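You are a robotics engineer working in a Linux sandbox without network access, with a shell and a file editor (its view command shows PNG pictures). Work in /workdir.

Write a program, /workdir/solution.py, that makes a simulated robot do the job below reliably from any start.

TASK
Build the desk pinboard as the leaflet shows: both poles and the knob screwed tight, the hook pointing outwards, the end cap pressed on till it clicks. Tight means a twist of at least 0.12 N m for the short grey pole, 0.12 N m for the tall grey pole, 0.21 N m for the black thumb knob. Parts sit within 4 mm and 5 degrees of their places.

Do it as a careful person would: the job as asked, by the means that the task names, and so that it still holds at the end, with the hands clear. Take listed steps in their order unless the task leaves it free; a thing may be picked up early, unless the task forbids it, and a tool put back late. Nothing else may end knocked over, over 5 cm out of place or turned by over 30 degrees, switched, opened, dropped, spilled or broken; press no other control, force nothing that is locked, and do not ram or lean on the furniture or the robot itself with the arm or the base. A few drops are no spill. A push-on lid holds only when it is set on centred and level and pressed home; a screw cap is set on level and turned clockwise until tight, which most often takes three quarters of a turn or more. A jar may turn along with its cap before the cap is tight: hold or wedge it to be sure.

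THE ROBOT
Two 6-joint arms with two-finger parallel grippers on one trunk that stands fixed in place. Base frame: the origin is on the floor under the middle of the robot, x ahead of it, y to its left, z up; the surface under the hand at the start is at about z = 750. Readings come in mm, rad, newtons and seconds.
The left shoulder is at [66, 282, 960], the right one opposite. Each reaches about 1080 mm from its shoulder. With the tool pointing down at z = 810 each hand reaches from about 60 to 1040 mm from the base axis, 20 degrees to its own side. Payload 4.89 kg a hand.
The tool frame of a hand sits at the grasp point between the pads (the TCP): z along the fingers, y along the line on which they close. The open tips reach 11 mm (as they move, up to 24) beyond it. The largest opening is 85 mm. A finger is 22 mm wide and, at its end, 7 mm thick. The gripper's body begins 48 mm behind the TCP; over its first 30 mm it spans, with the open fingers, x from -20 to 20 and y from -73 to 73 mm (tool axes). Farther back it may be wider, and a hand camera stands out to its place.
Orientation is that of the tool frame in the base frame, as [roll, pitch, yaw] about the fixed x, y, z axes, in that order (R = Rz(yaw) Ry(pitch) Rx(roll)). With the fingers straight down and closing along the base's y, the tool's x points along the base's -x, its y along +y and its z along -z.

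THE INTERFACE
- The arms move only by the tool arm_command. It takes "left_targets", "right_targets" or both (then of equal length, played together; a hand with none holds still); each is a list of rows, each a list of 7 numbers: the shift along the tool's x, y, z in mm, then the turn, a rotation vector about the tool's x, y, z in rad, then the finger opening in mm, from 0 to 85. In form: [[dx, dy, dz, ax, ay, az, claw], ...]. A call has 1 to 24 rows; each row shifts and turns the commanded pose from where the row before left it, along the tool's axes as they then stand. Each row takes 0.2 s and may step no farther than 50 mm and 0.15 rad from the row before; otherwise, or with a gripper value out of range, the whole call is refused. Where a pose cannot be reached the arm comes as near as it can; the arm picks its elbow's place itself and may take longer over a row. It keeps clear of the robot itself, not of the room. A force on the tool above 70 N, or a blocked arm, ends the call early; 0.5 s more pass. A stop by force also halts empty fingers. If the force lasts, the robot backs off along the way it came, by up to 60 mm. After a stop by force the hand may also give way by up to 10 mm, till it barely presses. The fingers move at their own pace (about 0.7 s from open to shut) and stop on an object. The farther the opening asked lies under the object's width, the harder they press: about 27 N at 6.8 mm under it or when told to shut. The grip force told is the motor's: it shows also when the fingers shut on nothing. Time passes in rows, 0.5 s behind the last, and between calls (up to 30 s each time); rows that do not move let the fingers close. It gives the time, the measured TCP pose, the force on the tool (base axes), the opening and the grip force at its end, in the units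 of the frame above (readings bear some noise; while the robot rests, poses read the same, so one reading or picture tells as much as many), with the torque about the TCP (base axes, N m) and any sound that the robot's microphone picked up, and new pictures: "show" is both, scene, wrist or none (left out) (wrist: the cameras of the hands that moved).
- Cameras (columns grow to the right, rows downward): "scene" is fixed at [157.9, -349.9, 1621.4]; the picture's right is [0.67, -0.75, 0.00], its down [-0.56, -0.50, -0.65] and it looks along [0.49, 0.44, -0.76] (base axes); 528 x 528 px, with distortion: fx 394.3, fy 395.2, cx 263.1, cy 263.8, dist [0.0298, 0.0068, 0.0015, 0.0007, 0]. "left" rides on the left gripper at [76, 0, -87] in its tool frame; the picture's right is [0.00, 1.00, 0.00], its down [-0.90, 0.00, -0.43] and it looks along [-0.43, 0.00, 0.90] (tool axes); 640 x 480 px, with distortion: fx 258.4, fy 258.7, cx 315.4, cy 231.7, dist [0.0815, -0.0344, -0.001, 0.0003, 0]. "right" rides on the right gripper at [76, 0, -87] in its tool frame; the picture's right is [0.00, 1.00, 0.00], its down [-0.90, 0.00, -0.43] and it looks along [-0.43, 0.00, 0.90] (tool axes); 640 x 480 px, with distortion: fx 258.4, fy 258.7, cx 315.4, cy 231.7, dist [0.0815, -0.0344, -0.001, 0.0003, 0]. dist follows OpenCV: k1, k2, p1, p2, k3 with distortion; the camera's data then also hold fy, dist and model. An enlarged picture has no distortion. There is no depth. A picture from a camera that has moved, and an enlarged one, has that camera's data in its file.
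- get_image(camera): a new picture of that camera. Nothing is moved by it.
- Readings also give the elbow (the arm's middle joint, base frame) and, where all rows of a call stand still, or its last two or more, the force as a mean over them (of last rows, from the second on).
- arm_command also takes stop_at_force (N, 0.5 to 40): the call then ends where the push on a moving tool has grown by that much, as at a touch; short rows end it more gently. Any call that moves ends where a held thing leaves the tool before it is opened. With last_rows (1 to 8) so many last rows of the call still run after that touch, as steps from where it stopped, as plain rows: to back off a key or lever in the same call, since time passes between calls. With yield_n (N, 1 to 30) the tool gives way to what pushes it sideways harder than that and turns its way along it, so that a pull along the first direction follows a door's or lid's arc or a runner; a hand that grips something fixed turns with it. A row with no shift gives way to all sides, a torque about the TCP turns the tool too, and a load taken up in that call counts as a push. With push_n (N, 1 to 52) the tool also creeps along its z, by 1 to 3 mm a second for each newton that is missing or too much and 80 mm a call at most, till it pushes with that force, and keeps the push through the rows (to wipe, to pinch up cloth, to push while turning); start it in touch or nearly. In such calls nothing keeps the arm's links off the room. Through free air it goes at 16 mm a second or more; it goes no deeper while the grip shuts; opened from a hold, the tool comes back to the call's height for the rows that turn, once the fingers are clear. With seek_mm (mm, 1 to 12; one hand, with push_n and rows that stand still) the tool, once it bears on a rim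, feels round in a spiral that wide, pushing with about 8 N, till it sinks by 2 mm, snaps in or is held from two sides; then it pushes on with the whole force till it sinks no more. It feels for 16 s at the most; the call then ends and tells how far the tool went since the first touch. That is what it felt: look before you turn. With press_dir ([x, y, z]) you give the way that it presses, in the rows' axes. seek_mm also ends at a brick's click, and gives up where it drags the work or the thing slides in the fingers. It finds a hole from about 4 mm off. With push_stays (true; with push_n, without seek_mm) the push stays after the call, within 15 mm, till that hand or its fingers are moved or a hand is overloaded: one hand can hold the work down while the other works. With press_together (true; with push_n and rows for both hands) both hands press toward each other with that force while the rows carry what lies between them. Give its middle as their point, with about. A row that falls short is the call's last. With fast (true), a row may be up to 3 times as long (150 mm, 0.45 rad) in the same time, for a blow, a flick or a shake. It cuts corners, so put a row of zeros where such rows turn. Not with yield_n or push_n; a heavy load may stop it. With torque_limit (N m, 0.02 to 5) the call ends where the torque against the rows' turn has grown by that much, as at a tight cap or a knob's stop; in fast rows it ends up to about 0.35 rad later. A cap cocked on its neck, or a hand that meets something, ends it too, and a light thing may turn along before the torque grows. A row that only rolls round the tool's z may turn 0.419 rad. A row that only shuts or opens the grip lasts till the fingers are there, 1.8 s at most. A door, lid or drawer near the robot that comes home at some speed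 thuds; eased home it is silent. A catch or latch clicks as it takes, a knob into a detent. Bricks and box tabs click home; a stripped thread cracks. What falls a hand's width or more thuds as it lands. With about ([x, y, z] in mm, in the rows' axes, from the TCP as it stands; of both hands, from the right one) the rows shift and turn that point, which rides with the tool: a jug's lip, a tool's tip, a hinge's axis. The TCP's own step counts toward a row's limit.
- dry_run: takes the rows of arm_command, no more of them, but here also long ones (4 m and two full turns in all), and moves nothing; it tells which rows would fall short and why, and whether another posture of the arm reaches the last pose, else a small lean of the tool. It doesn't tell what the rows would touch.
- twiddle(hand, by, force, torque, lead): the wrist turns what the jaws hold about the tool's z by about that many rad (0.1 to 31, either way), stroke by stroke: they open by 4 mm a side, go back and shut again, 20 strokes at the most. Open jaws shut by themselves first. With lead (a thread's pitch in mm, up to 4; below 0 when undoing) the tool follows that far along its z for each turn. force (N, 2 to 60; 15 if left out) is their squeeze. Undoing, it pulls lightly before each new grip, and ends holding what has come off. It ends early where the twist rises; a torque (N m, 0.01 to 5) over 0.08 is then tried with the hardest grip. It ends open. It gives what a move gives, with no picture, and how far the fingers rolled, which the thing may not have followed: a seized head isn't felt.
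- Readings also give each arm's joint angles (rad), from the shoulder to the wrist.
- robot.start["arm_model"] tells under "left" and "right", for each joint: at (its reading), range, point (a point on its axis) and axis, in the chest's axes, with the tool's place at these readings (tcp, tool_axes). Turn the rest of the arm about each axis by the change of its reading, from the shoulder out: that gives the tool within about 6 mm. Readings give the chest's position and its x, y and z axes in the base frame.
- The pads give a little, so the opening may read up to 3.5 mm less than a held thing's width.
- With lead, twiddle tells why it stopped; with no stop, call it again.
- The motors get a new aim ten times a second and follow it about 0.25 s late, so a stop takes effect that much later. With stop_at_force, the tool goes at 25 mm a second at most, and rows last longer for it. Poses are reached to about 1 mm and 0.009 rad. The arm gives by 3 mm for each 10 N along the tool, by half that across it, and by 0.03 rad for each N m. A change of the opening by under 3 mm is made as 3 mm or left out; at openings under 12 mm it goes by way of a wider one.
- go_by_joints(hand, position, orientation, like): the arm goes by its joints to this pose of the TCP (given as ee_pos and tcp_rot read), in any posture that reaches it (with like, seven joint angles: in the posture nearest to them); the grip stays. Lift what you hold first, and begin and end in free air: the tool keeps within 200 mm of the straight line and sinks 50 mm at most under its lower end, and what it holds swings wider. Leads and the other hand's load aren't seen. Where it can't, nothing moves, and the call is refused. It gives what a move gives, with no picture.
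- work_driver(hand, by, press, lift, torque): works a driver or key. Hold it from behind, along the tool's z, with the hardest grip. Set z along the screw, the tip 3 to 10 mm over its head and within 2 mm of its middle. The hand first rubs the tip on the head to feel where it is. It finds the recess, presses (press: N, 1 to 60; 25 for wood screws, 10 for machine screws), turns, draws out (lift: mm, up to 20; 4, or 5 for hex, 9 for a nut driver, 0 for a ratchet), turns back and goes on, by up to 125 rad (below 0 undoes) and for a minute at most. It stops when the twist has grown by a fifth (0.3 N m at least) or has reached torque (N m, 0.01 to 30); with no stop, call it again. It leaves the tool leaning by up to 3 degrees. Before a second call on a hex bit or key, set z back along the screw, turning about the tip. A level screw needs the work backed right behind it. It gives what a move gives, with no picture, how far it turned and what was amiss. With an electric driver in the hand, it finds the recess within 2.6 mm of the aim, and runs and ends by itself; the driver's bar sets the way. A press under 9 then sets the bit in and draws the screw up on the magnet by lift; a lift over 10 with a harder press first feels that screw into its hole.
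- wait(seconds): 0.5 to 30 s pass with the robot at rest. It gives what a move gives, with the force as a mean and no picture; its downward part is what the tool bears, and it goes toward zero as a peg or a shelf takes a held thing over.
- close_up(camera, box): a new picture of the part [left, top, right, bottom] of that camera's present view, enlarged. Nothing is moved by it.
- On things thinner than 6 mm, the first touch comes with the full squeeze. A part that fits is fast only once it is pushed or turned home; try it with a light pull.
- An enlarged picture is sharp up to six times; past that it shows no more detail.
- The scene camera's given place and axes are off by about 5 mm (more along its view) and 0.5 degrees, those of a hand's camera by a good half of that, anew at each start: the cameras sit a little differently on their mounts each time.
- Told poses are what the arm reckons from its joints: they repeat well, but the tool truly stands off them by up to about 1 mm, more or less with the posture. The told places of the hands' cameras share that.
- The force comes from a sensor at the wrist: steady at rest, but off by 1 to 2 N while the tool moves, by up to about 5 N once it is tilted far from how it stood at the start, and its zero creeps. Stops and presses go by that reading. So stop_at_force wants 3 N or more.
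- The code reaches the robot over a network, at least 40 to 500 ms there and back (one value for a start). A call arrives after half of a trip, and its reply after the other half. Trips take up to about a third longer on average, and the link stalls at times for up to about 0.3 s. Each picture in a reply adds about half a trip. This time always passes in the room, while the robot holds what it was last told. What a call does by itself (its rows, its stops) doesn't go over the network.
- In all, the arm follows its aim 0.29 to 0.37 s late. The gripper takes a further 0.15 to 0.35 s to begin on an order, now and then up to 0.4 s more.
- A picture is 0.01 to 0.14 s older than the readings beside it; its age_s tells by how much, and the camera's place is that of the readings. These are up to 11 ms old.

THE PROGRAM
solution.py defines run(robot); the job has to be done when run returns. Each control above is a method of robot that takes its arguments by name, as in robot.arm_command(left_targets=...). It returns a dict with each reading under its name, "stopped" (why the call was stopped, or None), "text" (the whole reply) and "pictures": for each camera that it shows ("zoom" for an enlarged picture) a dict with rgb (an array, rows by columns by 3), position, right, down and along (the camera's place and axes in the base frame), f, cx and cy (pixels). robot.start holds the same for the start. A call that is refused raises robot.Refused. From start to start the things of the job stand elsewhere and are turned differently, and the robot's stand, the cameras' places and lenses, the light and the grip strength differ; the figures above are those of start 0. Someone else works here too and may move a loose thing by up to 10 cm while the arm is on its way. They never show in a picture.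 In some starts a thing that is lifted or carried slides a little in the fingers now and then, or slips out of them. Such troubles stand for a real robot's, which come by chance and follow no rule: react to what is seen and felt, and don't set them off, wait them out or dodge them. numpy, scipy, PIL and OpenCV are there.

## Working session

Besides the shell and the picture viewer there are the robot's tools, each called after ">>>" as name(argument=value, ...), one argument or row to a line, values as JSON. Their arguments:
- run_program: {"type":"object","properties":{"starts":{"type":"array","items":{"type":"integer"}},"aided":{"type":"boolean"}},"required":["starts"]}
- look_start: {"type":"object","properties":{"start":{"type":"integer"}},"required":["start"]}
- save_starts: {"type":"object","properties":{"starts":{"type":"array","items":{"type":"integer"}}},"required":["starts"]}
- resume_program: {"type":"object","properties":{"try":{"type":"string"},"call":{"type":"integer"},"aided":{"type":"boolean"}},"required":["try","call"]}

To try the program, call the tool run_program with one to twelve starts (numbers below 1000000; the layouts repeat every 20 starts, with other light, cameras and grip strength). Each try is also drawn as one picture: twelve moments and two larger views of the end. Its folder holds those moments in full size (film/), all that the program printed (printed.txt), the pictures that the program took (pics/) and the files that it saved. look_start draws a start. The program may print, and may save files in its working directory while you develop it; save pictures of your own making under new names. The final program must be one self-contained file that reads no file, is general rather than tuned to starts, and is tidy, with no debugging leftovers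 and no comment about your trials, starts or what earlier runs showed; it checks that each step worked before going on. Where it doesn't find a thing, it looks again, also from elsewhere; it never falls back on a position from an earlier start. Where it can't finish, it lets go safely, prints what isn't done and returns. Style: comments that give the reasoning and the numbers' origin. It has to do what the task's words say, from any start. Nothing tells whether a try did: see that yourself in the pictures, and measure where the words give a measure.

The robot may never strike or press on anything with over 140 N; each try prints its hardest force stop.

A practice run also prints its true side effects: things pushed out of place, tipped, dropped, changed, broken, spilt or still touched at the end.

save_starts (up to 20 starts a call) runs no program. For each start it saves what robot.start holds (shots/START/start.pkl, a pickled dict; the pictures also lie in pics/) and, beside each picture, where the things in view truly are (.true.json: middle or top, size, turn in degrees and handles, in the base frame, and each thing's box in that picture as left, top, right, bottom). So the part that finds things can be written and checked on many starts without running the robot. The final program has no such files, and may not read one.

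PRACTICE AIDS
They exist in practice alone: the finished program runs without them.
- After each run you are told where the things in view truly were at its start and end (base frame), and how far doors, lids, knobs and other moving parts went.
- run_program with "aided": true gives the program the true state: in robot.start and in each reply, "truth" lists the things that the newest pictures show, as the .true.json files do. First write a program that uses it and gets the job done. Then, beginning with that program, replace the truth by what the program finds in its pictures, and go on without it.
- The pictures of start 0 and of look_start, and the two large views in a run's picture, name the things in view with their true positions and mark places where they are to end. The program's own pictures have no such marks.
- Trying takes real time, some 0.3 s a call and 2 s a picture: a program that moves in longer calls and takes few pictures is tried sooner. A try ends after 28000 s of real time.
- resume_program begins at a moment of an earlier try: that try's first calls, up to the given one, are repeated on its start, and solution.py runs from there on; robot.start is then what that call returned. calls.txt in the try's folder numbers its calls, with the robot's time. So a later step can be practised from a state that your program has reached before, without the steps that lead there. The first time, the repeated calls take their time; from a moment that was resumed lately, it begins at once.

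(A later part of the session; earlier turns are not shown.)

```bash
cd /workdir && cat src/40_arm.py src/62_witness.py
```

```text
# ======================================================================================
# An arm, its gripper and its camera
# ======================================================================================

# Lengths from robot.start["arm_model"]: the upper arm, the forearm, the link between the
# last two wrist joints, the TCP's distance from them, and how far the tool runs inward of
# the plane in which the arm bends.
UPPER_ARM, FOREARM, WRIST_LINK, TOOL, OFFSET = 425.0, 392.0, 100.0, 242.0, 134.0
REACH = UPPER_ARM + FOREARM - 10   # never quite stretched
TRUNK = 200.0                      # the wrist stays this far ahead of the robot's middle
ROLL_LIMIT = 2.98                  # the last joint ends at 3.05


class Setback(Exception):
    """A step did not work; it may be tried again."""


class Arm:
    def __init__(self, robot, hand):
        self.robot, self.hand = robot, hand
        self.side = 1 if hand == "left" else -1
        self.root = np.add(robot.start["chest position"], robot.start["arm_model"][hand]["point"][0])
        self.snapped = False   # whether a snap has been heard
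        self.read(robot.start)
        self.aim, self.opening = self.pose, 85.0
        # Where it waits: high, short of the desk, with its camera on the desk's middle.
        self.home = frame((400, 370 * self.side, 1200), turn(z=-0.85 * self.side) @ turn(y=-0.45) @ DOWN)
        self.lens = robot.start["pictures"][hand]
        self.picture_size = np.array(self.lens["rgb"].shape[1::-1])
        self.camera = inverse(self.pose) @ camera_pose(self.lens)   # in the tool's frame, as told
        self.mount = np.eye(4)                                      # its correction
        self.touching = False
        self.refused = []                                           # poses that it would not go to
        self.part, self.in_hand, self.held = None, None, None       # what it holds, how, how wide

    # ---- geometry ----

    def wrist(self, place, axis):
        """For a tool at this place along this axis: the wrist's middle, the way in which
        the arm reaches out, the way to its left, and the way of the wrist's link."""
        middle = place - TOOL * axis
        x, y = (middle - self.root)[:2]
        bearing = math.atan2(y, x) + self.side * math.asin(min(OFFSET / math.hypot(x, y), 1))
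        ahead = np.array([math.cos(bearing), math.sin(bearing), 0])
        left = np.cross(UP, ahead)
        return middle, ahead, left, unit(np.cross(axis, left))

    def roll(self, pose):
        """The last joint's angle."""
        link = self.wrist(pose[:3, 3], pose[:3, 2])[3]
        return math.atan2(link @ pose[:3, 1], -link @ pose[:3, 0])

    def rolled(self, place, axis, roll):
        """The tool's pose at this place, along this axis, with the last joint at this angle."""
        link = self.wrist(place, axis)[3]
        return frame(place, np.array([-link, np.cross(link, axis), axis]).T @ turn(z=roll))

    def balls(self, pose):
        """Centres and radii of balls that fill the arm's links, and by how many mm the pose is in reach."""
        middle, ahead, left, link = self.wrist(pose[:3, 3], pose[:3, 2])
        inward, bend = -self.side * left, middle - WRIST_LINK * link
        out, up = (bend - self.root) @ ahead, (bend - self.root) @ UP
        span = math.hypot(out, up)
        margin = min(span - 250, REACH - span, bend[0] - TRUNK, middle[0] - TRUNK,
                     100 * (ROLL_LIMIT - abs(self.roll(pose))),
                     100 * (0.9 - abs(pose[:3, 2] @ left)))   # pointing aside, the wrist would be singular
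        rise = math.atan2(up, out) + math.acos(min((UPPER_ARM ** 2 + span ** 2 - FOREARM ** 2)
                                                   / (2 * UPPER_ARM * span), 1))
        elbow = self.root + UPPER_ARM * (math.cos(rise) * ahead + math.sin(rise) * UP)
        # The radii are the housings' as pictures show them, and 8 mm to spare.
        links = [(self.root + 138 * inward, elbow + 138 * inward, 66),
                 (elbow + 138 * inward, elbow + 7 * inward, 66),
                 (elbow + 7 * inward, bend - 127 * inward, 50),
                 (bend - 150 * inward, bend, 48),
                 (bend - 20 * link, middle, 48),
                 (middle - 20 * pose[:3, 2], middle + 60 * pose[:3, 2], 48)]
        pieces = [np.linspace([*a, r], [*b, r], int(np.linalg.norm(b - a) / 25) + 2) for a, b, r in links]
        return np.vstack(pieces)[:, :3], np.vstack(pieces)[:, 3], margin

    def reaches(self, pose):
        return self.balls(pose)[2] > 0

    def bodies(self, pose, spare=0.0, opening=None):
        """The arm with its tool at this pose, as the other arm has to mind it."""
        centres, radii, _ = self.balls(pose)
        return [(pose, gripper(opening or self.width) + [CAMERA_HOUSING]),
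                (np.eye(4), [Balls(centres, radii + spare)])]

    def facing(self, point, bearing, dip, distance):
        """The tool's pose from which the camera sees the point 8 degrees off the fingers' way,
        in the middle of the field that they leave free."""
        eye = point - distance * (turn(z=bearing) @ turn(y=dip))[:, 0]
        axes = turn(z=bearing) @ turn(y=dip + 0.14 - math.pi / 2) @ DOWN
        return frame(eye - axes @ self.camera[:3, 3], axes)

    # ---- moving ----

    def read(self, reply):
        angles = reply[self.hand + "_tcp_rot"]
        self.pose = frame(reply[self.hand + "_ee_pos"], Rotation.from_euler("xyz", angles).as_matrix())
        self.width = reply[self.hand + "_gripper_width"]
        self.force = np.array(reply[self.hand + "_ft_force"])
        self.reply = reply
        self.snapped |= "heard: snap" in reply["text"]

    def rows(self, poses):
        """The command that leads the aim through the poses.

        The robot takes shifts to 0.1 mm; what a row loses by that, the next one makes up for.
        """
        rows = []
        for pose in poses:
            step = inverse(self.aim) @ pose
            step = np.r_[step[:3, 3].round(1), rotvec(step[:3, :3]).round(4)]
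            self.aim = self.aim @ twist(step)
            rows.append([*map(float, [*step, self.opening])])
        return {self.hand + "_targets": rows}

    def follow(self, poses, **options):
        """Play one row for each pose; returns why the arm stopped early, or None."""
        way = unit((poses[-1] - self.aim)[:3, 3] + 1e-6 * UP)
        for first in range(0, len(poses), 24):
            self.read(self.robot.arm_command(**self.rows(poses[first:first + 24]), **options))
            stopped = self.reply["stopped"]
            miss = self.pose[:3, 3] - self.aim[:3, 3]
            if stopped and "on the row's line" in stopped:   # a touch, always on a straight way
                self.aim = frame(self.aim[:3, 3] + (miss @ way) * way, self.pose[:3, :3])
            elif stopped or "push_n" in options:
                self.aim = self.pose
            elif np.linalg.norm(miss) > 8:
                self.aim, stopped = self.pose, "it fell short"
            elif not options and not self.touching:
                self.resync(miss)
            if stopped:
                return stopped
        return None

    def resync(self, miss):
        """Keep self.aim on the robot's own aim, from which the rows count.

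        The arm stands up to 0.45 mm (each way) and 0.005 rad off its aim; more is drift.
        """
        self.aim = shifted(self.aim, miss * (1 if np.linalg.norm(miss) > 1 else 0.2))
        if np.linalg.norm(rotvec(self.aim[:3, :3].T @ self.pose[:3, :3])) > 0.011:
            self.aim = frame(self.aim[:3, 3], self.pose[:3, :3])

    def move(self, pose, step=30, **options):
        return self.follow(between(self.aim, pose, step) + [pose], **options)

    def lift(self, by, step=15):
        return self.move(raised(self.aim, by), step)

    def feel_down(self, by, step=2.5, force=6):
        """Go down till something is touched; short rows keep the touch gentle."""
        return self.move(raised(self.aim, -by), step, stop_at_force=force)

    def height(self, goal):
        """How far the held part is aimed over this goal."""
        return (self.aim @ self.in_hand - goal)[2, 3]

    def weigh(self):
        """The mean force and torque on the tool while it rests."""
        self.read(self.robot.wait(seconds=0.5))
        return np.array([self.force, self.reply[self.hand + "_ft_torque"]])

    def grip(self, opening):
        self.opening = min(opening, 85.0)
        self.follow([self.aim] * 3)

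    def load(self):
        """Points on what it holds, in the tool's frame."""
        return apply(self.in_hand, skin(self.part.solids, 12)) if self.part else None

    def check_hold(self):
        if self.part and abs(self.width - self.held) > 2:
            raise Setback(f"the {self.part.name} has slipped out of its grip")

    # ---- looking ----

    def pixels(self, pose, points):
        """Where the camera has the points in its picture, with the tool at this pose."""
        local = apply(inverse(pose @ self.camera), points)
        slopes = local[:, :2] / np.maximum(local[:, 2:], 20)
        # The lens's first term of distortion is all that matters for framing.
        slopes *= 1 + self.lens["dist"][0] * np.minimum((slopes ** 2).sum(1, keepdims=True), 1)
        return self.lens["f"] * slopes + [self.lens["cx"], self.lens["cy"]]

    def frames(self, pose, points):
        pixels = self.pixels(pose, points)
        return ((pixels > 0) & (pixels < self.picture_size)).all()

    def look(self, points, margin=12):
        """An enlarged picture that frames the points, as far as the camera sees them."""
        size = self.picture_size
        pixels = np.clip(self.pixels(self.pose, points), 0, size)
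        low, high = pixels.min(0) - margin, pixels.max(0) + margin
        box = size * np.clip(((high - low) / size).max(), 1 / 6, 1)   # sharp up to six times
        corner = np.clip((low + high - box) / 2, 0, size - box)
        reply = self.robot.close_up(camera=self.hand, box=[*map(round, [*corner, *(corner + box)])])
        return View(reply["pictures"]["zoom"], self.hand, self.mount, [(self.pose, gripper(self.width))])


def between(start, end, step):
    """Poses on the straight way, at most step mm and 0.14 rad (a row's limit is 0.15) apart."""
    shift, swing = end[:3, 3] - start[:3, 3], rotvec(start[:3, :3].T @ end[:3, :3])
    count = math.ceil(max(np.linalg.norm(shift) / step, np.linalg.norm(swing) / 0.14, 1e-3))
    return [frame(start[:3, 3] + share * shift, start[:3, :3] @ turn(*(share * swing)))
            for share in np.arange(1, count + 1) / count]


# ======================================================================================
# One hand's camera watches what the other hand does
# ======================================================================================

class Witness:
    """Measures a part against the rims on the board, from two sides.

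    Part and board are seen in the same pictures, so the errors of arms and cameras cancel.
    keep_clear: bodies that the arm has to leave room for.
    """

    def __init__(self, desk, arm, part, rims, keep_clear=()):
        self.desk, self.arm, self.part, self.rims = desk, arm, part, rims
        self.lookouts = self.choose_lookouts(desk.obstacles(arm) + list(keep_clear))

    def choose_lookouts(self, bodies):
        desk, arm, other = self.desk, self.arm, self.desk.other(self.arm)
        points = (self.rims[:, None] + Box((-9, 9), (-9, 9), (2, 12)).skin(20)).reshape(-1, 3)
        middle, surroundings = points.mean(0), np.vstack([cube(rim, 35) for rim in self.rims])
        screens, held = desk.bodies(self.part) + other.bodies(other.aim), [self.part.body] * bool(other.part)
        corners = apply(self.part.pose, self.part.hull.skin(60))
        options = []
        for bearing, dip, distance in product(np.radians(range(-135, 136, 15)), (0.5, 0.75, 1.05),
                                              (260, 340, 450, 600)):
            pose = arm.facing(middle, bearing, dip, distance)
            cost = 0.3 * strain(arm, pose) + 0.5 * dip + distance / 900
            if (cost < math.inf and arm.frames(pose, surroundings)
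                    and clearance(arm, pose, arm.opening, bodies, 40.0).min() >= 30):
                eye, in_the_way = (pose @ arm.camera)[:3, 3], screens + [(pose, gripper(arm.opening))]
                cost += 4 * hidden(points, eye, in_the_way + held).mean() + 2 * hidden(corners, eye, in_the_way).mean()
                options.append((cost, unit(middle - eye), pose))
        while len(options) > 1:
            pair = min(combinations(options, 2), key=lambda pair: (
                pair[0][0] + pair[1][0] + 2 * (pair[0][1] @ pair[1][1]) ** 2))
            poses = self.nearest_first([option[2] for option in pair])
            barred = next((end for start, end in zip([arm.aim] + poses, poses)
                           if desk.way(arm, start, end) is None), None)
            if barred is None:
                return poses
            options = [option for option in options if option[2] is not barred]
        raise Setback("there is no room to look")

    def nearest_first(self, poses):
        return sorted(poses, key=lambda pose: np.linalg.norm(pose - self.arm.aim))

    def portraits(self):
        """Views of a loose part from both lookouts; of a pole, also of each end."""
        desk, part, views = self.desk, self.part, []
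        spots = [(part.middle, part.size.max() / 2 + 15)]
        spots += [(z * UP, 30) for z in (0, part.size[2]) if part.solids in POLES]
        for pose in self.lookouts:
            desk.go(self.arm, pose)
            views += [desk.view(self.arm, cube(apply(part.pose, point), reach)) for point, reach in spots]
        return views

    def board_views(self):
        """Views of the rims and the part from both lookouts, each placed by the board as it shows it."""
        desk, arm, part, views = self.desk, self.arm, self.part, []
        for pose in self.nearest_first(self.lookouts):
            desk.go(arm, pose)
            whole = desk.view(arm, apply(desk.base.pose, desk.board().hull.skin(40)))
            close = [desk.view(arm, cube(rim, 35)) for rim in self.rims]
            back = desk.base.pose @ inverse(desk.fit_board(part, [whole] + close, self.rims))
            views += [view.moved(back) for view in close + [desk.view(arm, apply(part.pose, part.hull.skin(40)))]]
        return views

    def locate(self, views, rounds, spread, about):
        desk, part, holder = self.desk, self.part, self.desk.other(self.arm)
        # In a grip the panel is as much thinner, rings and all, as the fingers have closed.
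        squash = np.diag([1, min(holder.width / 12, 1) if holder.part and part.solids is PANEL else 1, 1, 1])
        fits = []
        for guesses in rounds:
            fits += [desk.fit(part.solids, guess @ squash, views, [part], np.divide(spread, 3), spread, about=about)
                     for guess in guesses]
            found = max(fits, key=lambda found: found.evidence)
            if found.support > SEEN + 0.1:
                break
        if found.support < 0.45:
            raise Setback(f"the {part.name} is not seen where it should be")
        return found.pose @ inverse(squash)

    def sight(self, rounds, spread, about=None):
        """The part's pose as both lookouts show it, well within the spread of one of the guesses.

        rounds: lists of guesses; a further one is tried only if none so far fits well.
        """
        try:
            return self.locate(self.board_views(), rounds, spread, about)
        except Setback:
            self.arm.refused += self.lookouts   # the next look is taken from elsewhere
            raise
```

```bash
cd /workdir && cat dev/mc.py dev/t7.py dev/ph.py; cat dev/pv.py; sed -n 400,425p runs/051_start232/calls.txt; cat runs/051_start232/printed.txt
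```

```text
# mc.py SEED COUNT [part names] : random fallen poses, is there a way on?
from sv import *
import os,types
def tilt(P): return math.degrees(math.acos(np.clip(P[2,2],-1,1)))
def d(c): return f"{c.arm.hand[0]} w{c.width:.0f}/{c.opening:.0f} take{180-tilt(c.pose@c.grip):.0f} put{180-tilt(c.goal@c.grip):.0f} ->{c.goal[:2,3].round()} t{tilt(c.goal):.0f}"
RUNS=sorted(r.split('/')[-1] for r in glob.glob('/workdir/runs/03[678]*') if os.path.exists(r+'/state_cup.pkl'))
def bare_scan(run):
    f=f'/tmp/bare_{run}.pkl'
    if not os.path.exists(f):
        s=sorted(glob.glob(f'/workdir/runs/{run}/survey*.pkl'))[1]
        job,V=world(run,os.path.basename(s)); S=Scan(V,job.top,job.hues); pickle.dump((S.low,S.size,S.bare),open(f,'wb'))
    S=object.__new__(Scan); S.low,S.size,S.bare=pickle.load(open(f,'rb')); return S
def setup(run,name):
    first,_=world(run,'state_ledge.pkl'); job,_=world(run,f'state_{name.replace(" ","")}.pkl'); S=bare_scan(run)
    cells=np.indices(S.bare.shape).reshape(2,-1).T; places=np.c_[S.low[:2]+VOXEL*cells,np.full(len(cells),TABLE)]
    gone=[first.parts[k].body for k,p in enumerate(job.parts) if p in job.built or p.name==name]
    under=hidden(places,1e6*UP,gone).reshape(S.bare.shape)
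    S.bare=np.maximum(S.bare,cv2.dilate(np.uint8(under),np.ones((7,7)))*(job.top.distance(places)<1).reshape(S.bare.shape))
    job.surveyor.scan=S
    job.top.high[:2]=round((job.top.high[0]-925)/50)*50+927.4,round((job.top.high[1]-580)/50)*50+579.2; job.surveyor.place_walls()
    for a in job.arms: a.aim=a.pose=a.home; a.opening=a.width=85.
    return job,next(p for p in job.parts if p.name==name)
def free(job,p,P):
    pts=apply(P,skin(p.solids,4)); m=apply(P,p.middle)
    return job.top.low[0]+5<m[0] and gaps(pts,np.zeros(len(pts)),job.bodies(p)+job.walls[1:],5.).min()>0.2
def sample(job,p,rng):
    while True:
        a,b=apply(p.pose,p.middle),apply(job.goal(p),p.middle)
        at=a+(b-a)*rng.uniform()**2+rng.normal(0,50,3)
        tips={'end cap':[turn(y=1.7),turn(y=math.pi)],'knob':[turn(y=.9),turn(y=math.pi),turn(y=1.57)],'hook':[turn(x=1.57),turn(x=-1.57)],'panel':[turn(x=math.pi/2)]}.get(p.name,[turn(y=math.pi/2)])
        P=p.centred(at,turn(z=rng.uniform(0,6.28))@tips[rng.integers(len(tips))]); P=raised(P,TABLE-p.lowest(P))
        if not free(job,p,P): continue
        way=turn(z=rng.uniform(0,6.28))[:,0]
        for k in range(int(rng.exponential(30)) if p.name!='panel' else 0):
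            if not free(job,p,shifted(P,2*way)): return P,'touch'
            P=shifted(P,2*way)
        return P,'free'
def trial(job,p):
    out=[]
    def take(part,goals):
        c=job.choose(part,goals); out.append(d(c)); return c
    def put_down(c,goals): p.pose=raised(c.goal,-LEEWAY)
    def draw_out(part): out.append('DRAW'); raise Setback()
    job.draw_out=draw_out
    job.take,job.put_down=take,put_down; job.surveyor.examine=lambda *a:True
    try:
        job.stand_up(p); c=job.choose(p); out.append('FINAL '+(d(c) if c else 'NONE'))
    except Setback as e: out.append('FAIL')
    return ' | '.join(out)
if __name__=='__main__':
    seed,count=map(int,sys.argv[1:3]); names=sys.argv[3].split(',') if len(sys.argv)>3 else ['short pole','tall pole','spacer','hook','end cap','knob','cup']
    for k in range(seed,seed+count):
        rng=np.random.default_rng(k); run=RUNS[rng.integers(len(RUNS))]; name=names[k%len(names)]
        job,p=setup(run,name); p.pose,how=sample(job,p,rng); p.astray=True; t0=time.time()
        pts=apply(p.pose,skin(p.solids,4)); near=sorted((round(float(gaps(pts,np.zeros(len(pts)),[t.body],99.).min())),t.name) for t in job.things if t is not p and t.pose is not None)[:2]
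        m=apply(p.pose,p.middle); head=f'{k} {run[4:]} {name} t{tilt(p.pose):.0f} {how} {near} walls{(job.top.high[:2]-m[:2]).round()}'
        print(head,'::',trial(job,p),f'{time.time()-t0:.0f}s',flush=True)
from mc2 import *
for k in (7,20):
    names=['end cap','spacer','end cap','hook','knob']
    rng=np.random.default_rng(k); run=RUNS[rng.integers(len(RUNS))]; name=names[k%len(names)]
    job,p=setup(run,name); p.pose,how=nook(job,p,rng); p.astray=True
    res=[]
    for arm in job.arms:
        bodies=job.obstacles(arm,p)
        for price,w,g in p.grips():
            for spin in p.spins:
                T=p.pose@spin@g
                if strain(arm,T)==math.inf: continue
                r=clearance(arm,T,w+9,bodies,12.).min()
                res.append((round(r,1),arm.hand,round(price,1),w,round(180-tilt(T)),apply(inverse(job.base.pose),T[:3,3]).round(),(job.base.pose[:3,:3].T@T[:3,1]).round(2)))
    res.sort(key=lambda r:-r[0]); print(k,job.base.pose[:3,3],len(res)); print(*res[:6],sep='\n')
    print(bool(job.choose(p,[raised(p.pose,LEEWAY)])),bool(job.choose(p,p.fitting(raised(p.pose,LEEWAY)))),bool(job.choose(p,p.fitting(raised(p.pose,30)))))
from sv import *
from rebuild import *
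run='051_start232'; job,_=world(run,'rebuilt.pkl'); L,R=job.arms; cap=job.parts[6]; cap.astray=True; cap.pose=None
N=nums(run); k=N.index(465); V=[vw(job,run,n,L if i<4 else R) for i,n in enumerate(N[k:k+9])]
S=Survey(job,V,job.things); print('missing',[t.name for t in job.things if t not in S.found])
for P in S.leads(cap): print('lead',apply(P,cap.middle))
def meet(views):
    A=0;b=0
    for v in views:
        d=unit(v.pose[:3,:3]@[*((np.array([320,240])-v.centre)/v.f),1]); M=np.eye(3)-np.outer(d,d); A=A+M; b=b+M@v.eye
    return np.linalg.solve(A,b)
ims=[]
for a,b in zip(*[iter(N[k+9:k+21])]*2):
    W=[vw(job,run,n,L) for n in(a,b)]; m=meet(W); cap.pose=cap.centred(m,np.eye(3)); f=job.make_out(cap,W)
    print(a,b,m,'->',apply(f.pose,cap.middle),f.pose[:3,2],f'{f.support:.2f} n{f.count} sunk',job.sunk(cap,f.pose),[round(cross_support(CAP,f.pose,[v]),2) for v in W])
    ims+=[draw(v,cap.solids,f.pose) for v in W]
mont(ims,4,sc=.7)
"""views of a plain run's own pictures"""
from sd import *
import json
class FRun:
    def __init__(s,n): s.start=pickle.load(open(f'/workdir/shots/{n%20}/start.pkl','rb'))
def pic(run,n):
    d=json.load(open(f'/workdir/runs/{run}/pics/{n:03d}_zoom.json')); d['rgb']=cv2.imread(f'/workdir/runs/{run}/pics/{n:03d}_zoom.png')[...,::-1].copy(); return d
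def pview(run,n,arm):
    d=pic(run,n); tool=camera_pose(d)@inverse(arm.camera); return View(d,arm.hand,arm.mount,[(tool,gripper(85))])
def tool(run,n,arm): return camera_pose(pic(run,n))@inverse(arm.camera)
def nums(run): return sorted(int(f.split('/')[-1].split('_')[0]) for f in glob.glob(f'/workdir/runs/{run}/pics/*_zoom.json'))
def top_of(run):
    job=Job(FRun(int(run.split('start')[1].split('_')[0]))); n=nums(run)[:2]; A=job.arms
    T=[tool(run,k,a) for k,a in zip(n,A)]
    views=[pview(run,k,a).behind(o.bodies(t)) for k,a,o,t in zip(n,A,A[::-1],T[::-1])]
    room=Box((300,1200),(-950,950),(TABLE,TABLE)); scan=Scan(views,room,{},Box((600,850),(-600,550),(TABLE,TABLE)))
    return job,scan,scan.desk_top(),views
if __name__=='__main__':
    for run in sys.argv[1:]:
        job,scan,top,views=top_of(run); print(run,top.low,top.high,top.high-top.low)
400 1081.5 s close_up
401 1081.7 s close_up
402 1082.6 s close_up
403 1089.0 s arm_command
404 1089.9 s arm_command
405 1097.0 s arm_command
406 1101.7 s arm_command
407 1101.9 s close_up
408 1103.2 s arm_command
409 1105.9 s arm_command
410 1107.9 s arm_command
411 1109.8 s arm_command
412 1115.1 s arm_command
413 1116.2 s wait
414 1117.3 s wait
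415 1120.9 s arm_command
416 1123.1 s arm_command
417 1126.8 s arm_command
418 1127.0 s close_up
419 1128.8 s arm_command
420 1128.9 s close_up
421 1131.2 s arm_command
422 1131.3 s close_up
423 1133.1 s arm_command
424 1133.2 s close_up
425 1136.7 s arm_command
Setback: the end cap has slipped out of its grip
Setback: the left arm did not get there: it fell short
Setback: the end cap is no longer where it was
Setback: the left arm did not get there: stopped in row 12 (left hand): the force on the tool passed its limit at 121 N (the readings are from after the stop); the commanded pose is now the measured one
Setback: the left arm did not get there: stopped in row 12 (left hand): the force on the tool passed its limit at 148 N (the readings are from after the stop); the commanded pose is now the measured one
Setback: the end cap is no longer where it was
Giving up, as the end cap is no longer where it was. Not done: end cap, shelf, knob, cup.
```

```bash
cd /workdir && cat src/30_fit.py src/65_fork.py
```

```text
# ======================================================================================
# Pictures, and fitting a thing's edges to them
# ======================================================================================

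def camera_pose(picture):
    axes = np.array([picture["right"], picture["down"], picture["along"]]).T
    return frame(picture["position"], Rotation.from_matrix(axes).as_matrix())


class View:
    """An enlarged picture (these have no distortion) and the place of its camera."""

    def __init__(self, picture, hand, mount, screens):
        self.rgb, self.hand = np.asarray(picture["rgb"]), hand
        self.f, self.centre = picture["f"], np.array([picture["cx"], picture["cy"]])
        self.told = camera_pose(picture)
        self.pose = self.told @ mount
        self.screens = screens   # bodies that may be in the way, such as the fingers
        self._slopes = {}

    @property
    def eye(self):
        return self.pose[:3, 3]

    def behind(self, bodies):
        """The same view, with these bodies in the way as well."""
        view = copy(self)
        view.screens = self.screens + bodies
        return view

    def moved(self, by):
        """The same view, taken to be from a slightly different place."""
        view = copy(self)
        view.pose = by @ self.pose
        return view

    def project(self, points):
        local = (points - self.eye) @ self.pose[:3, :3]
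        return self.f * local[..., :2] / np.maximum(local[..., 2:], 1.0) + self.centre

    def shows(self, points, margin=4):
        pixels = self.project(points)
        size = np.array(self.rgb.shape[1::-1])
        inside = ((pixels > margin) & (pixels < size - 1 - margin)).all(-1)
        return inside & ~hidden(points, self.eye, self.screens)

    def scale(self, point):
        """Pixels to the mm at this point."""
        return self.f / max((point - self.eye) @ self.pose[:3, 2], 20.0)

    def edge_strength(self, pixels, normals, blur):
        """The colour step across edges with these normals, along one row of pixels each."""
        if blur not in self._slopes:
            smooth = cv2.GaussianBlur(self.rgb.astype(np.float32), (0, 0), blur)
            gain = 2.5 * math.hypot(blur, 1) / 8   # so that a clean step reads as its height
            images = [smooth] + [cv2.Sobel(smooth, -1, *axis, scale=gain) for axis in ((1, 0), (0, 1))]
            self._slopes[blur] = [np.int16(np.rint(64 * image)) for image in images]   # half the memory
        level, dx, dy = (sample(image, pixels) / np.float32(64) for image in self._slopes[blur])
        nx, ny = normals[:, 0, None, None], normals[:, 1, None, None]
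        across, along = (np.sqrt((slope ** 2).mean(-1))
                         for slope in (dx * nx + dy * ny, dy * nx - dx * ny))
        # As a share of the brightness there, an edge is as strong in the shade as in the light.
        return np.maximum(across - along, 0) / (level.mean((1, 2))[:, None] + 20)


def sample(image, pixels):
    pixels = pixels.astype(np.float32)
    return cv2.remap(image, pixels[..., 0], pixels[..., 1], cv2.INTER_LINEAR,
                     borderMode=cv2.BORDER_REPLICATE)


class Edges:
    """The points on a thing's edges that one view should show, for a guess of its pose."""

    def __init__(self, view, solids, pose, spacing=5):
        self.view = view
        self.scale = view.scale(apply(pose, (solids[0].low + solids[0].high) / 2))
        eye = apply(inverse(pose), view.eye)
        pieces = [piece for solid in solids if solid.edges
                  for piece in solid.outline(eye, max(spacing / self.scale, 0.7))]
        local, ways = (np.vstack(column) for column in zip(*pieces))
        seen = ~hidden(local, eye, [(np.eye(4), solids)]) & view.shows(apply(pose, local))
        self.local = local[seen]
        self.pixels = view.project(apply(pose, self.local))
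        ways = view.project(apply(pose, self.local + 0.1 * ways[seen])) - self.pixels
        self.normals = unit(ways[:, ::-1] * [1, -1] + 1e-12)

    def __len__(self):
        return len(self.local)

    def slopes(self, pose_of, values):
        """How far each point moves across its edge, in pixels, for each of the values."""
        columns = []
        for step in 1e-4 * np.eye(len(values)):
            moved = self.view.project(apply(pose_of(values + step), self.local))
            columns.append(((moved - self.pixels) * self.normals).sum(-1) / 1e-4)
        return np.array(columns).T

    def profile(self, reach, blur):
        """Edge strength along each point's normal, and the offsets that it was read at."""
        offsets = np.arange(-math.ceil(reach) - 1, math.ceil(reach) + 1.1, 0.5)
        pixels = self.pixels[:, None] + offsets[:, None] * self.normals[:, None]
        return self.view.edge_strength(pixels, self.normals, blur), offsets

    def match(self, reach):
        """The offset to the likeliest edge within reach pixels, and a weight for it."""
        strength, offsets = self.profile(reach, 1.2)
        before, here, after = strength[:, :-2], strength[:, 1:-1], strength[:, 2:]
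        peaks = np.where((here >= before) & (here > after), clear_edge(here), 0)
        best = (peaks * np.exp(-(offsets[1:-1] / reach) ** 2)).argmax(1)
        a, b, c, weight = (m[np.arange(len(self)), best] for m in (before, here, after, peaks))
        return offsets[best + 1] + 0.25 * (c - a) / np.maximum(2 * b - a - c, 1e-6), weight

    def hits(self):
        """For each point 0 to 1: whether the view shows an edge right there."""
        tolerance = max(0.5 * self.scale, 1.5)
        offset, weight = self.match(tolerance)
        return weight * (np.abs(offset) < tolerance)


def clear_edge(strength):
    """0 for grain (steps of 1 or 2 %), toward 1 for a clear edge (from about 10 %)."""
    return strength ** 2 / (strength ** 2 + 0.05 ** 2)


class Fit(namedtuple("Fit", "pose support count")):
    @property
    def evidence(self):
        """Edges that are found speak for the pose, missing ones against it; 0.4 is found by chance."""
        return (self.support - 0.4) * self.count


def fit(solids, guess, views, spread, about=None):
    """Move a thing from the guess till its edges lie on those in the views.

    spread: how far off the guess may be, in three shifts and three turns along the axes
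    of the frame `about` (the room's axes at the thing's origin if left out). The result's
    support is the share of the `count` edge points in view that found an edge.
    """
    about = frame(guess[:3, 3]) if about is None else about
    spread = np.array(spread, float)
    free = np.eye(6)[spread > 0] * spread
    rest = inverse(about) @ guess

    def pose_of(values):
        return about @ twist(values @ free) @ rest

    def edges_at(values, spacing=5):
        found = (Edges(view, solids, pose_of(values), spacing) for view in views)
        return [edges for edges in found if len(edges) > 3]

    values = np.zeros(len(free))
    for share in (1, 0.25):   # the search is linear, so it is made again round its first result
        values = values + share * coarse_search(
            edges_at(values, 8), lambda step: pose_of(values + share * step), len(free))
    for reach_mm, reach_px in ((1.5, 4), (1.0, 3), (0.6, 2.5), (0.4, 2), (0.4, 2)):
        normal, pull = np.eye(len(free)), -values
        for edges in edges_at(values):
            reach = max(reach_mm * edges.scale, reach_px)
            offset, weight = edges.match(reach)
            slopes = edges.slopes(pose_of, values)
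            # Neighbouring points share their errors, so each counts as good to 3 pixels.
            weight = weight / (1 + (2 * offset / reach) ** 2) / 3 ** 2
            normal += slopes.T @ (slopes * weight[:, None])
            pull += slopes.T @ (offset * weight)
        values = values + np.linalg.solve(normal, pull)
    hits = [hit for edges in edges_at(values) for hit in edges.hits()]
    return Fit(pose_of(values), float(np.mean(hits)) if hits else 0.0, len(hits))


def coarse_search(all_edges, pose_of, size):
    """Try many poses within the spread, so that no edge locks on to its neighbour."""
    values = np.zeros(size)
    tables = []
    for edges in all_edges:
        slopes = edges.slopes(pose_of, values)
        reach = min(np.abs(slopes).sum(1).max(), 150)
        blur = float(np.clip(round(0.5 * edges.scale), 1.2, 3))
        strength, offsets = edges.profile(reach, blur)
        tables.append((slopes, clear_edge(strength), offsets))
    if not tables:
        return values
    random = np.random.default_rng(0)
    guesses = np.vstack([values, random.uniform(-1, 1, (3000, size)), random.normal(0, 0.25, (1000, size))])
    for scatter in (0.2, 0.1, 0.05, 0.025, 0):
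        score = 0
        for slopes, clear, offsets in tables:
            index = np.rint((guesses @ slopes.T - offsets[0]) * 2).astype(int)
            score = score + clear[np.arange(len(clear)), np.clip(index, 0, len(offsets) - 1)].sum(1)
        best = guesses[np.argsort(-score * (1 - 0.03 * (guesses ** 2).mean(1)))[:50]]
        guesses = np.vstack([best, (best + random.normal(0, scatter, (25, 50, size))).reshape(-1, size)])
    return best[0]


def cross_support(solids, pose, views):
    """The support of the edges that run in the worst direction, in the best view.

    A round part whose rims are seen edge-on finds half its support along any straight line.
    """
    ways = np.array([np.cos(ALL_ROUND), np.sin(ALL_ROUND)])
    supports = [0.0]
    for edges in (Edges(view, solids, pose) for view in views):
        if len(edges) > 10:
            weights = (edges.normals @ ways) ** 2
            supports.append((edges.hits() @ weights / (weights.sum(0) + 1)).min())
    return max(supports)


def mouth_seen(part, pose, views):
    """Over 0 if the views show a hole where this pose has the part's mouth, under 0 if they show none.

    A hole is darker than its rim by 0.4 to 0.8 (as a logarithm), a closed end by about 0.1.
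    """
    height, radius = part.mouth
    circle = np.c_[np.cos(ALL_ROUND), np.sin(ALL_ROUND), 0 * ALL_ROUND]
    votes = []
    for view in views:
        hole, rim = (apply(pose, circle * r + height * UP) for r in (radius - 1.8, radius + 1.5))
        facing = unit(view.eye - rim.mean(0)) @ pose[:3, 2] * (1 if height else -1)
        shown = view.shows(rim)
        if facing > 0.2 and shown.mean() > 0.6:
            level = np.log(view.rgb.mean(2, dtype=np.float32) + 8)
            inside, outside = sample(level, view.project(np.array([hole, rim])[:, shown]))
            votes.append(facing * (np.median(outside - inside) - 0.3))
    return sum(votes)


def calibrate(solids, pose, views, mount):
    """Find how a hand's camera truly sits, from views of one thing at several wrist turns.

    Turning the wrist swings the camera round the tool's true axis, which shows where that
    axis lies in the camera's frame; the thing's known size gives the distance. Returns the
    mount's correction, the thing's pose and the remaining error in pixels.
    """
    # The mount is off by about 3 mm and 0.3 degrees; the arm's reckoning tilts the desk a bit.
    spread = np.array([3, 3, 3, 0.006, 0.006, 0.006, 10, 10, 0.01, 0.002, 0.002, 0.05])
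    matches = []
    for view in views:
        own = fit(solids, pose, [view], (8, 8, 3, 0.004, 0.004, 0.03))
        edges = Edges(view, solids, own.pose)
        offset, weight = edges.match(2.5)
        matches.append((view, edges, edges.pixels + offset[:, None] * edges.normals, weight))

    def poses_of(values):
        step = values * spread
        return twist(step[:6]), frame(pose[:3, 3]) @ twist(step[6:]) @ frame(axes=pose[:3, :3])

    def errors(values):
        correction, thing = poses_of(values)
        result = []
        for view, edges, found, _ in matches:
            view.pose = view.told @ mount @ correction
            result.append(((view.project(apply(thing, edges.local)) - found) * edges.normals).sum(1))
        return np.concatenate(result)

    values, weight = np.zeros(12), np.concatenate([match[3] for match in matches])
    for tolerance in (20, 5, 1, 1, 1):
        error = errors(values)
        slopes = np.array([errors(values + step) - error for step in 1e-4 * np.eye(12)]).T / 1e-4
        weighted = slopes.T * weight / (1 + (error / tolerance) ** 2) / 3 ** 2
        values -= np.linalg.solve(weighted @ slopes + np.eye(12), weighted @ error + values)
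    error = np.abs(errors(values))
    correction, thing = poses_of(values)
    return mount @ correction, thing, float(np.median(error[weight > 0.5]))



# ======================================================================================
# The panel takes both hands
# ======================================================================================

class Fork:
    """Lowers the panel on to the poles without squeezing it.

    A grip squashes the felt panel, rings and all, and then they don't go over the poles.
    So the other hand's open fingers carry it from below, like a fork, while the hand that
    brought it only keeps it upright. Its own weight takes it down, so nothing can be forced.
    """

    LOWEST = 38.0   # the fork stays over the ledge's tray

    def __init__(self, desk, guide, panel, goal):
        self.desk, self.guide, self.arm, self.panel, self.goal = desk, guide, desk.other(guide), panel, goal
        self.shift = np.zeros(3)                   # of both hands, in the pinboard's frame
        self.height = panel.gates[0].height - 1    # of the panel over its place
        self.top = None                            # the guide's pose, if the panel were at its place

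    def pose(self, height):
        """The fork under the panel at this height. It comes from the robot's side, and tips
        as it sinks, to keep its camera and wrist over the things on the desk."""
        ahead = self.goal[:3, 1] * np.sign(self.goal[0, 1])
        pitch = np.interp(height, (self.LOWEST, 186), (0.7, 0.1))
        axes = turn(z=math.atan2(ahead[1], ahead[0])) @ turn(y=pitch - math.pi / 2) @ DOWN
        # The panel's near edge lies on the fingers' sides, 15 mm from their tips.
        edge = apply(self.goal, (-6, 0, height)) - 5 * ahead
        return frame(edge - axes @ [-11, 0, tip_reach(85) - 15], axes)

    def cost(self, grip):
        """How tight the fork's way is, with the guide in this grip."""
        bodies = self.desk.bodies(self.panel) + self.desk.walls
        return max(crowding(self.arm, [self.pose(height), self.pose(height) @ frame((0, 0, -60))], 85,
                            bodies + self.guide.bodies(raised(self.goal @ grip, height), 10, 16))
                   for height in np.linspace(self.height, self.LOWEST, 7))

    def ride(self, height, step=3.0, wiggle=0.0):
        """Take both hands to this height. The wiggle goes to and fro, since a circling
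        one would walk the panel round the first pole."""
        beats = [(1, 0), (1, 0), (-1, 0), (-1, 0), (0, 0), (0, 1), (0, 1), (0, -1), (0, -1), (0, 0)]
        heights = np.linspace(self.height, height, math.ceil(abs(height - self.height) / step) + 2)[1:]
        shifts = [self.shift + [*(wiggle * np.array(beats[k % 10])), 0] for k in range(len(heights) - 1)]
        rows = [(self.goal[:3, :3] @ shift, h) for shift, h in zip(shifts + [self.shift], heights)]
        for first in range(0, len(rows), 24):
            chunk = rows[first:first + 24]
            reply = self.desk.robot.arm_command(
                **self.guide.rows([shifted(self.top, shift + h * UP) for shift, h in chunk]),
                **self.arm.rows([shifted(self.pose(h), shift) for shift, h in chunk]), stop_at_force=15)
            for arm in (self.guide, self.arm):
                arm.read(reply)
                if reply["stopped"]:
                    arm.aim = arm.pose
            self.height = (self.guide.aim - self.top)[2, 3]
            if reply["stopped"]:
                raise Setback("a hand met something while lowering the panel")

    def rings(self, spread):
        """Where the fork's camera sees the two lower rings, from where they should be."""
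        desk, guess = self.desk, raised(self.goal, self.height)
        view = desk.view(self.arm, apply(guess, self.panel.hull.skin(40)))
        self.panel.pose = guess
        rings = np.array([(STUD, 0, 0), (-STUD, 0, 0)])
        view = view.moved(desk.base.pose @ inverse(desk.fit_board(self.panel, [view], apply(guess, rings))))
        found = desk.fit(PANEL, guess, [view], [self.panel], spread, about=guess @ frame((STUD, 0, 0)))
        return apply(inverse(guess) @ found.pose, rings) - rings, found.support

    def pass_gate(self, gate):
        """Take one of the four rings over its pole's end, and look whether the panel has followed."""
        first, second = self.panel.gates[:2]
        for wiggle in (0.5, 1.0, 1.5, 2.0, 2.5):
            self.ride(min(gate.height + 4, first.height - 1 + 5 * (wiggle > 0.5)))
            # On one pole alone the panel can swing. Shifting its middle swings the far ring twice as much.
            for _ in range(3 if gate is second else 0):
                (_, off), support = self.rings((0.6, 0.6, 2, 0.02, 0.01, 0.05))
                if support < SEEN or abs(off[1]) < 1:
                    break
                self.shift[1] -= np.clip(0.55 * off[1], -3, 3)
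                self.ride(self.height)
            depth = min(13, gate.height - self.LOWEST)
            self.ride(gate.height - depth, 0.5, wiggle)
            off, support = self.rings((1, 1, 12, 0.01, 0.06, 0.01))
            if support > SEEN and off[:, 2].max() < max(depth / 2, 3.5):
                return
        raise Setback("a ring of the panel does not go over its pole")

    def leave(self):
        self.arm.move(self.arm.aim @ frame((0, 0, -60)), 5)
        self.arm.touching = False

    def lower(self):
        guide, arm, start = self.guide, self.arm, self.height
        guide.feel_down(guide.height(self.goal) - start - 2.5)
        guide.check_hold()
        under = raised(self.pose(start), -12)
        self.desk.go(arm, under @ frame((0, 0, -45)))
        arm.touching = True
        arm.move(under, 10)
        arm.move(self.pose(start), 3)
        guide.grip(12.5)
        guide.part, self.top = None, raised(guide.aim, -start)
        try:
            for gate in self.panel.gates:
                self.pass_gate(gate)
        except Setback:   # hand the panel back to the guide, for a new start
            with suppress(Setback):
                self.ride(start + 3)
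            guide.grip(0)
            guide.part = self.panel
            self.leave()
            guide.move(raised(guide.aim, 40), 5, stop_at_force=10)
            raise
        # For the rest of the way a touch of the pads (about 1.5 N) takes over.
        guide.grip(16)
        guide.grip(11.2)
        self.leave()
        guide.feel_down(self.height + 3)
        guide.grip(24)
        self.panel.pose = self.goal
```

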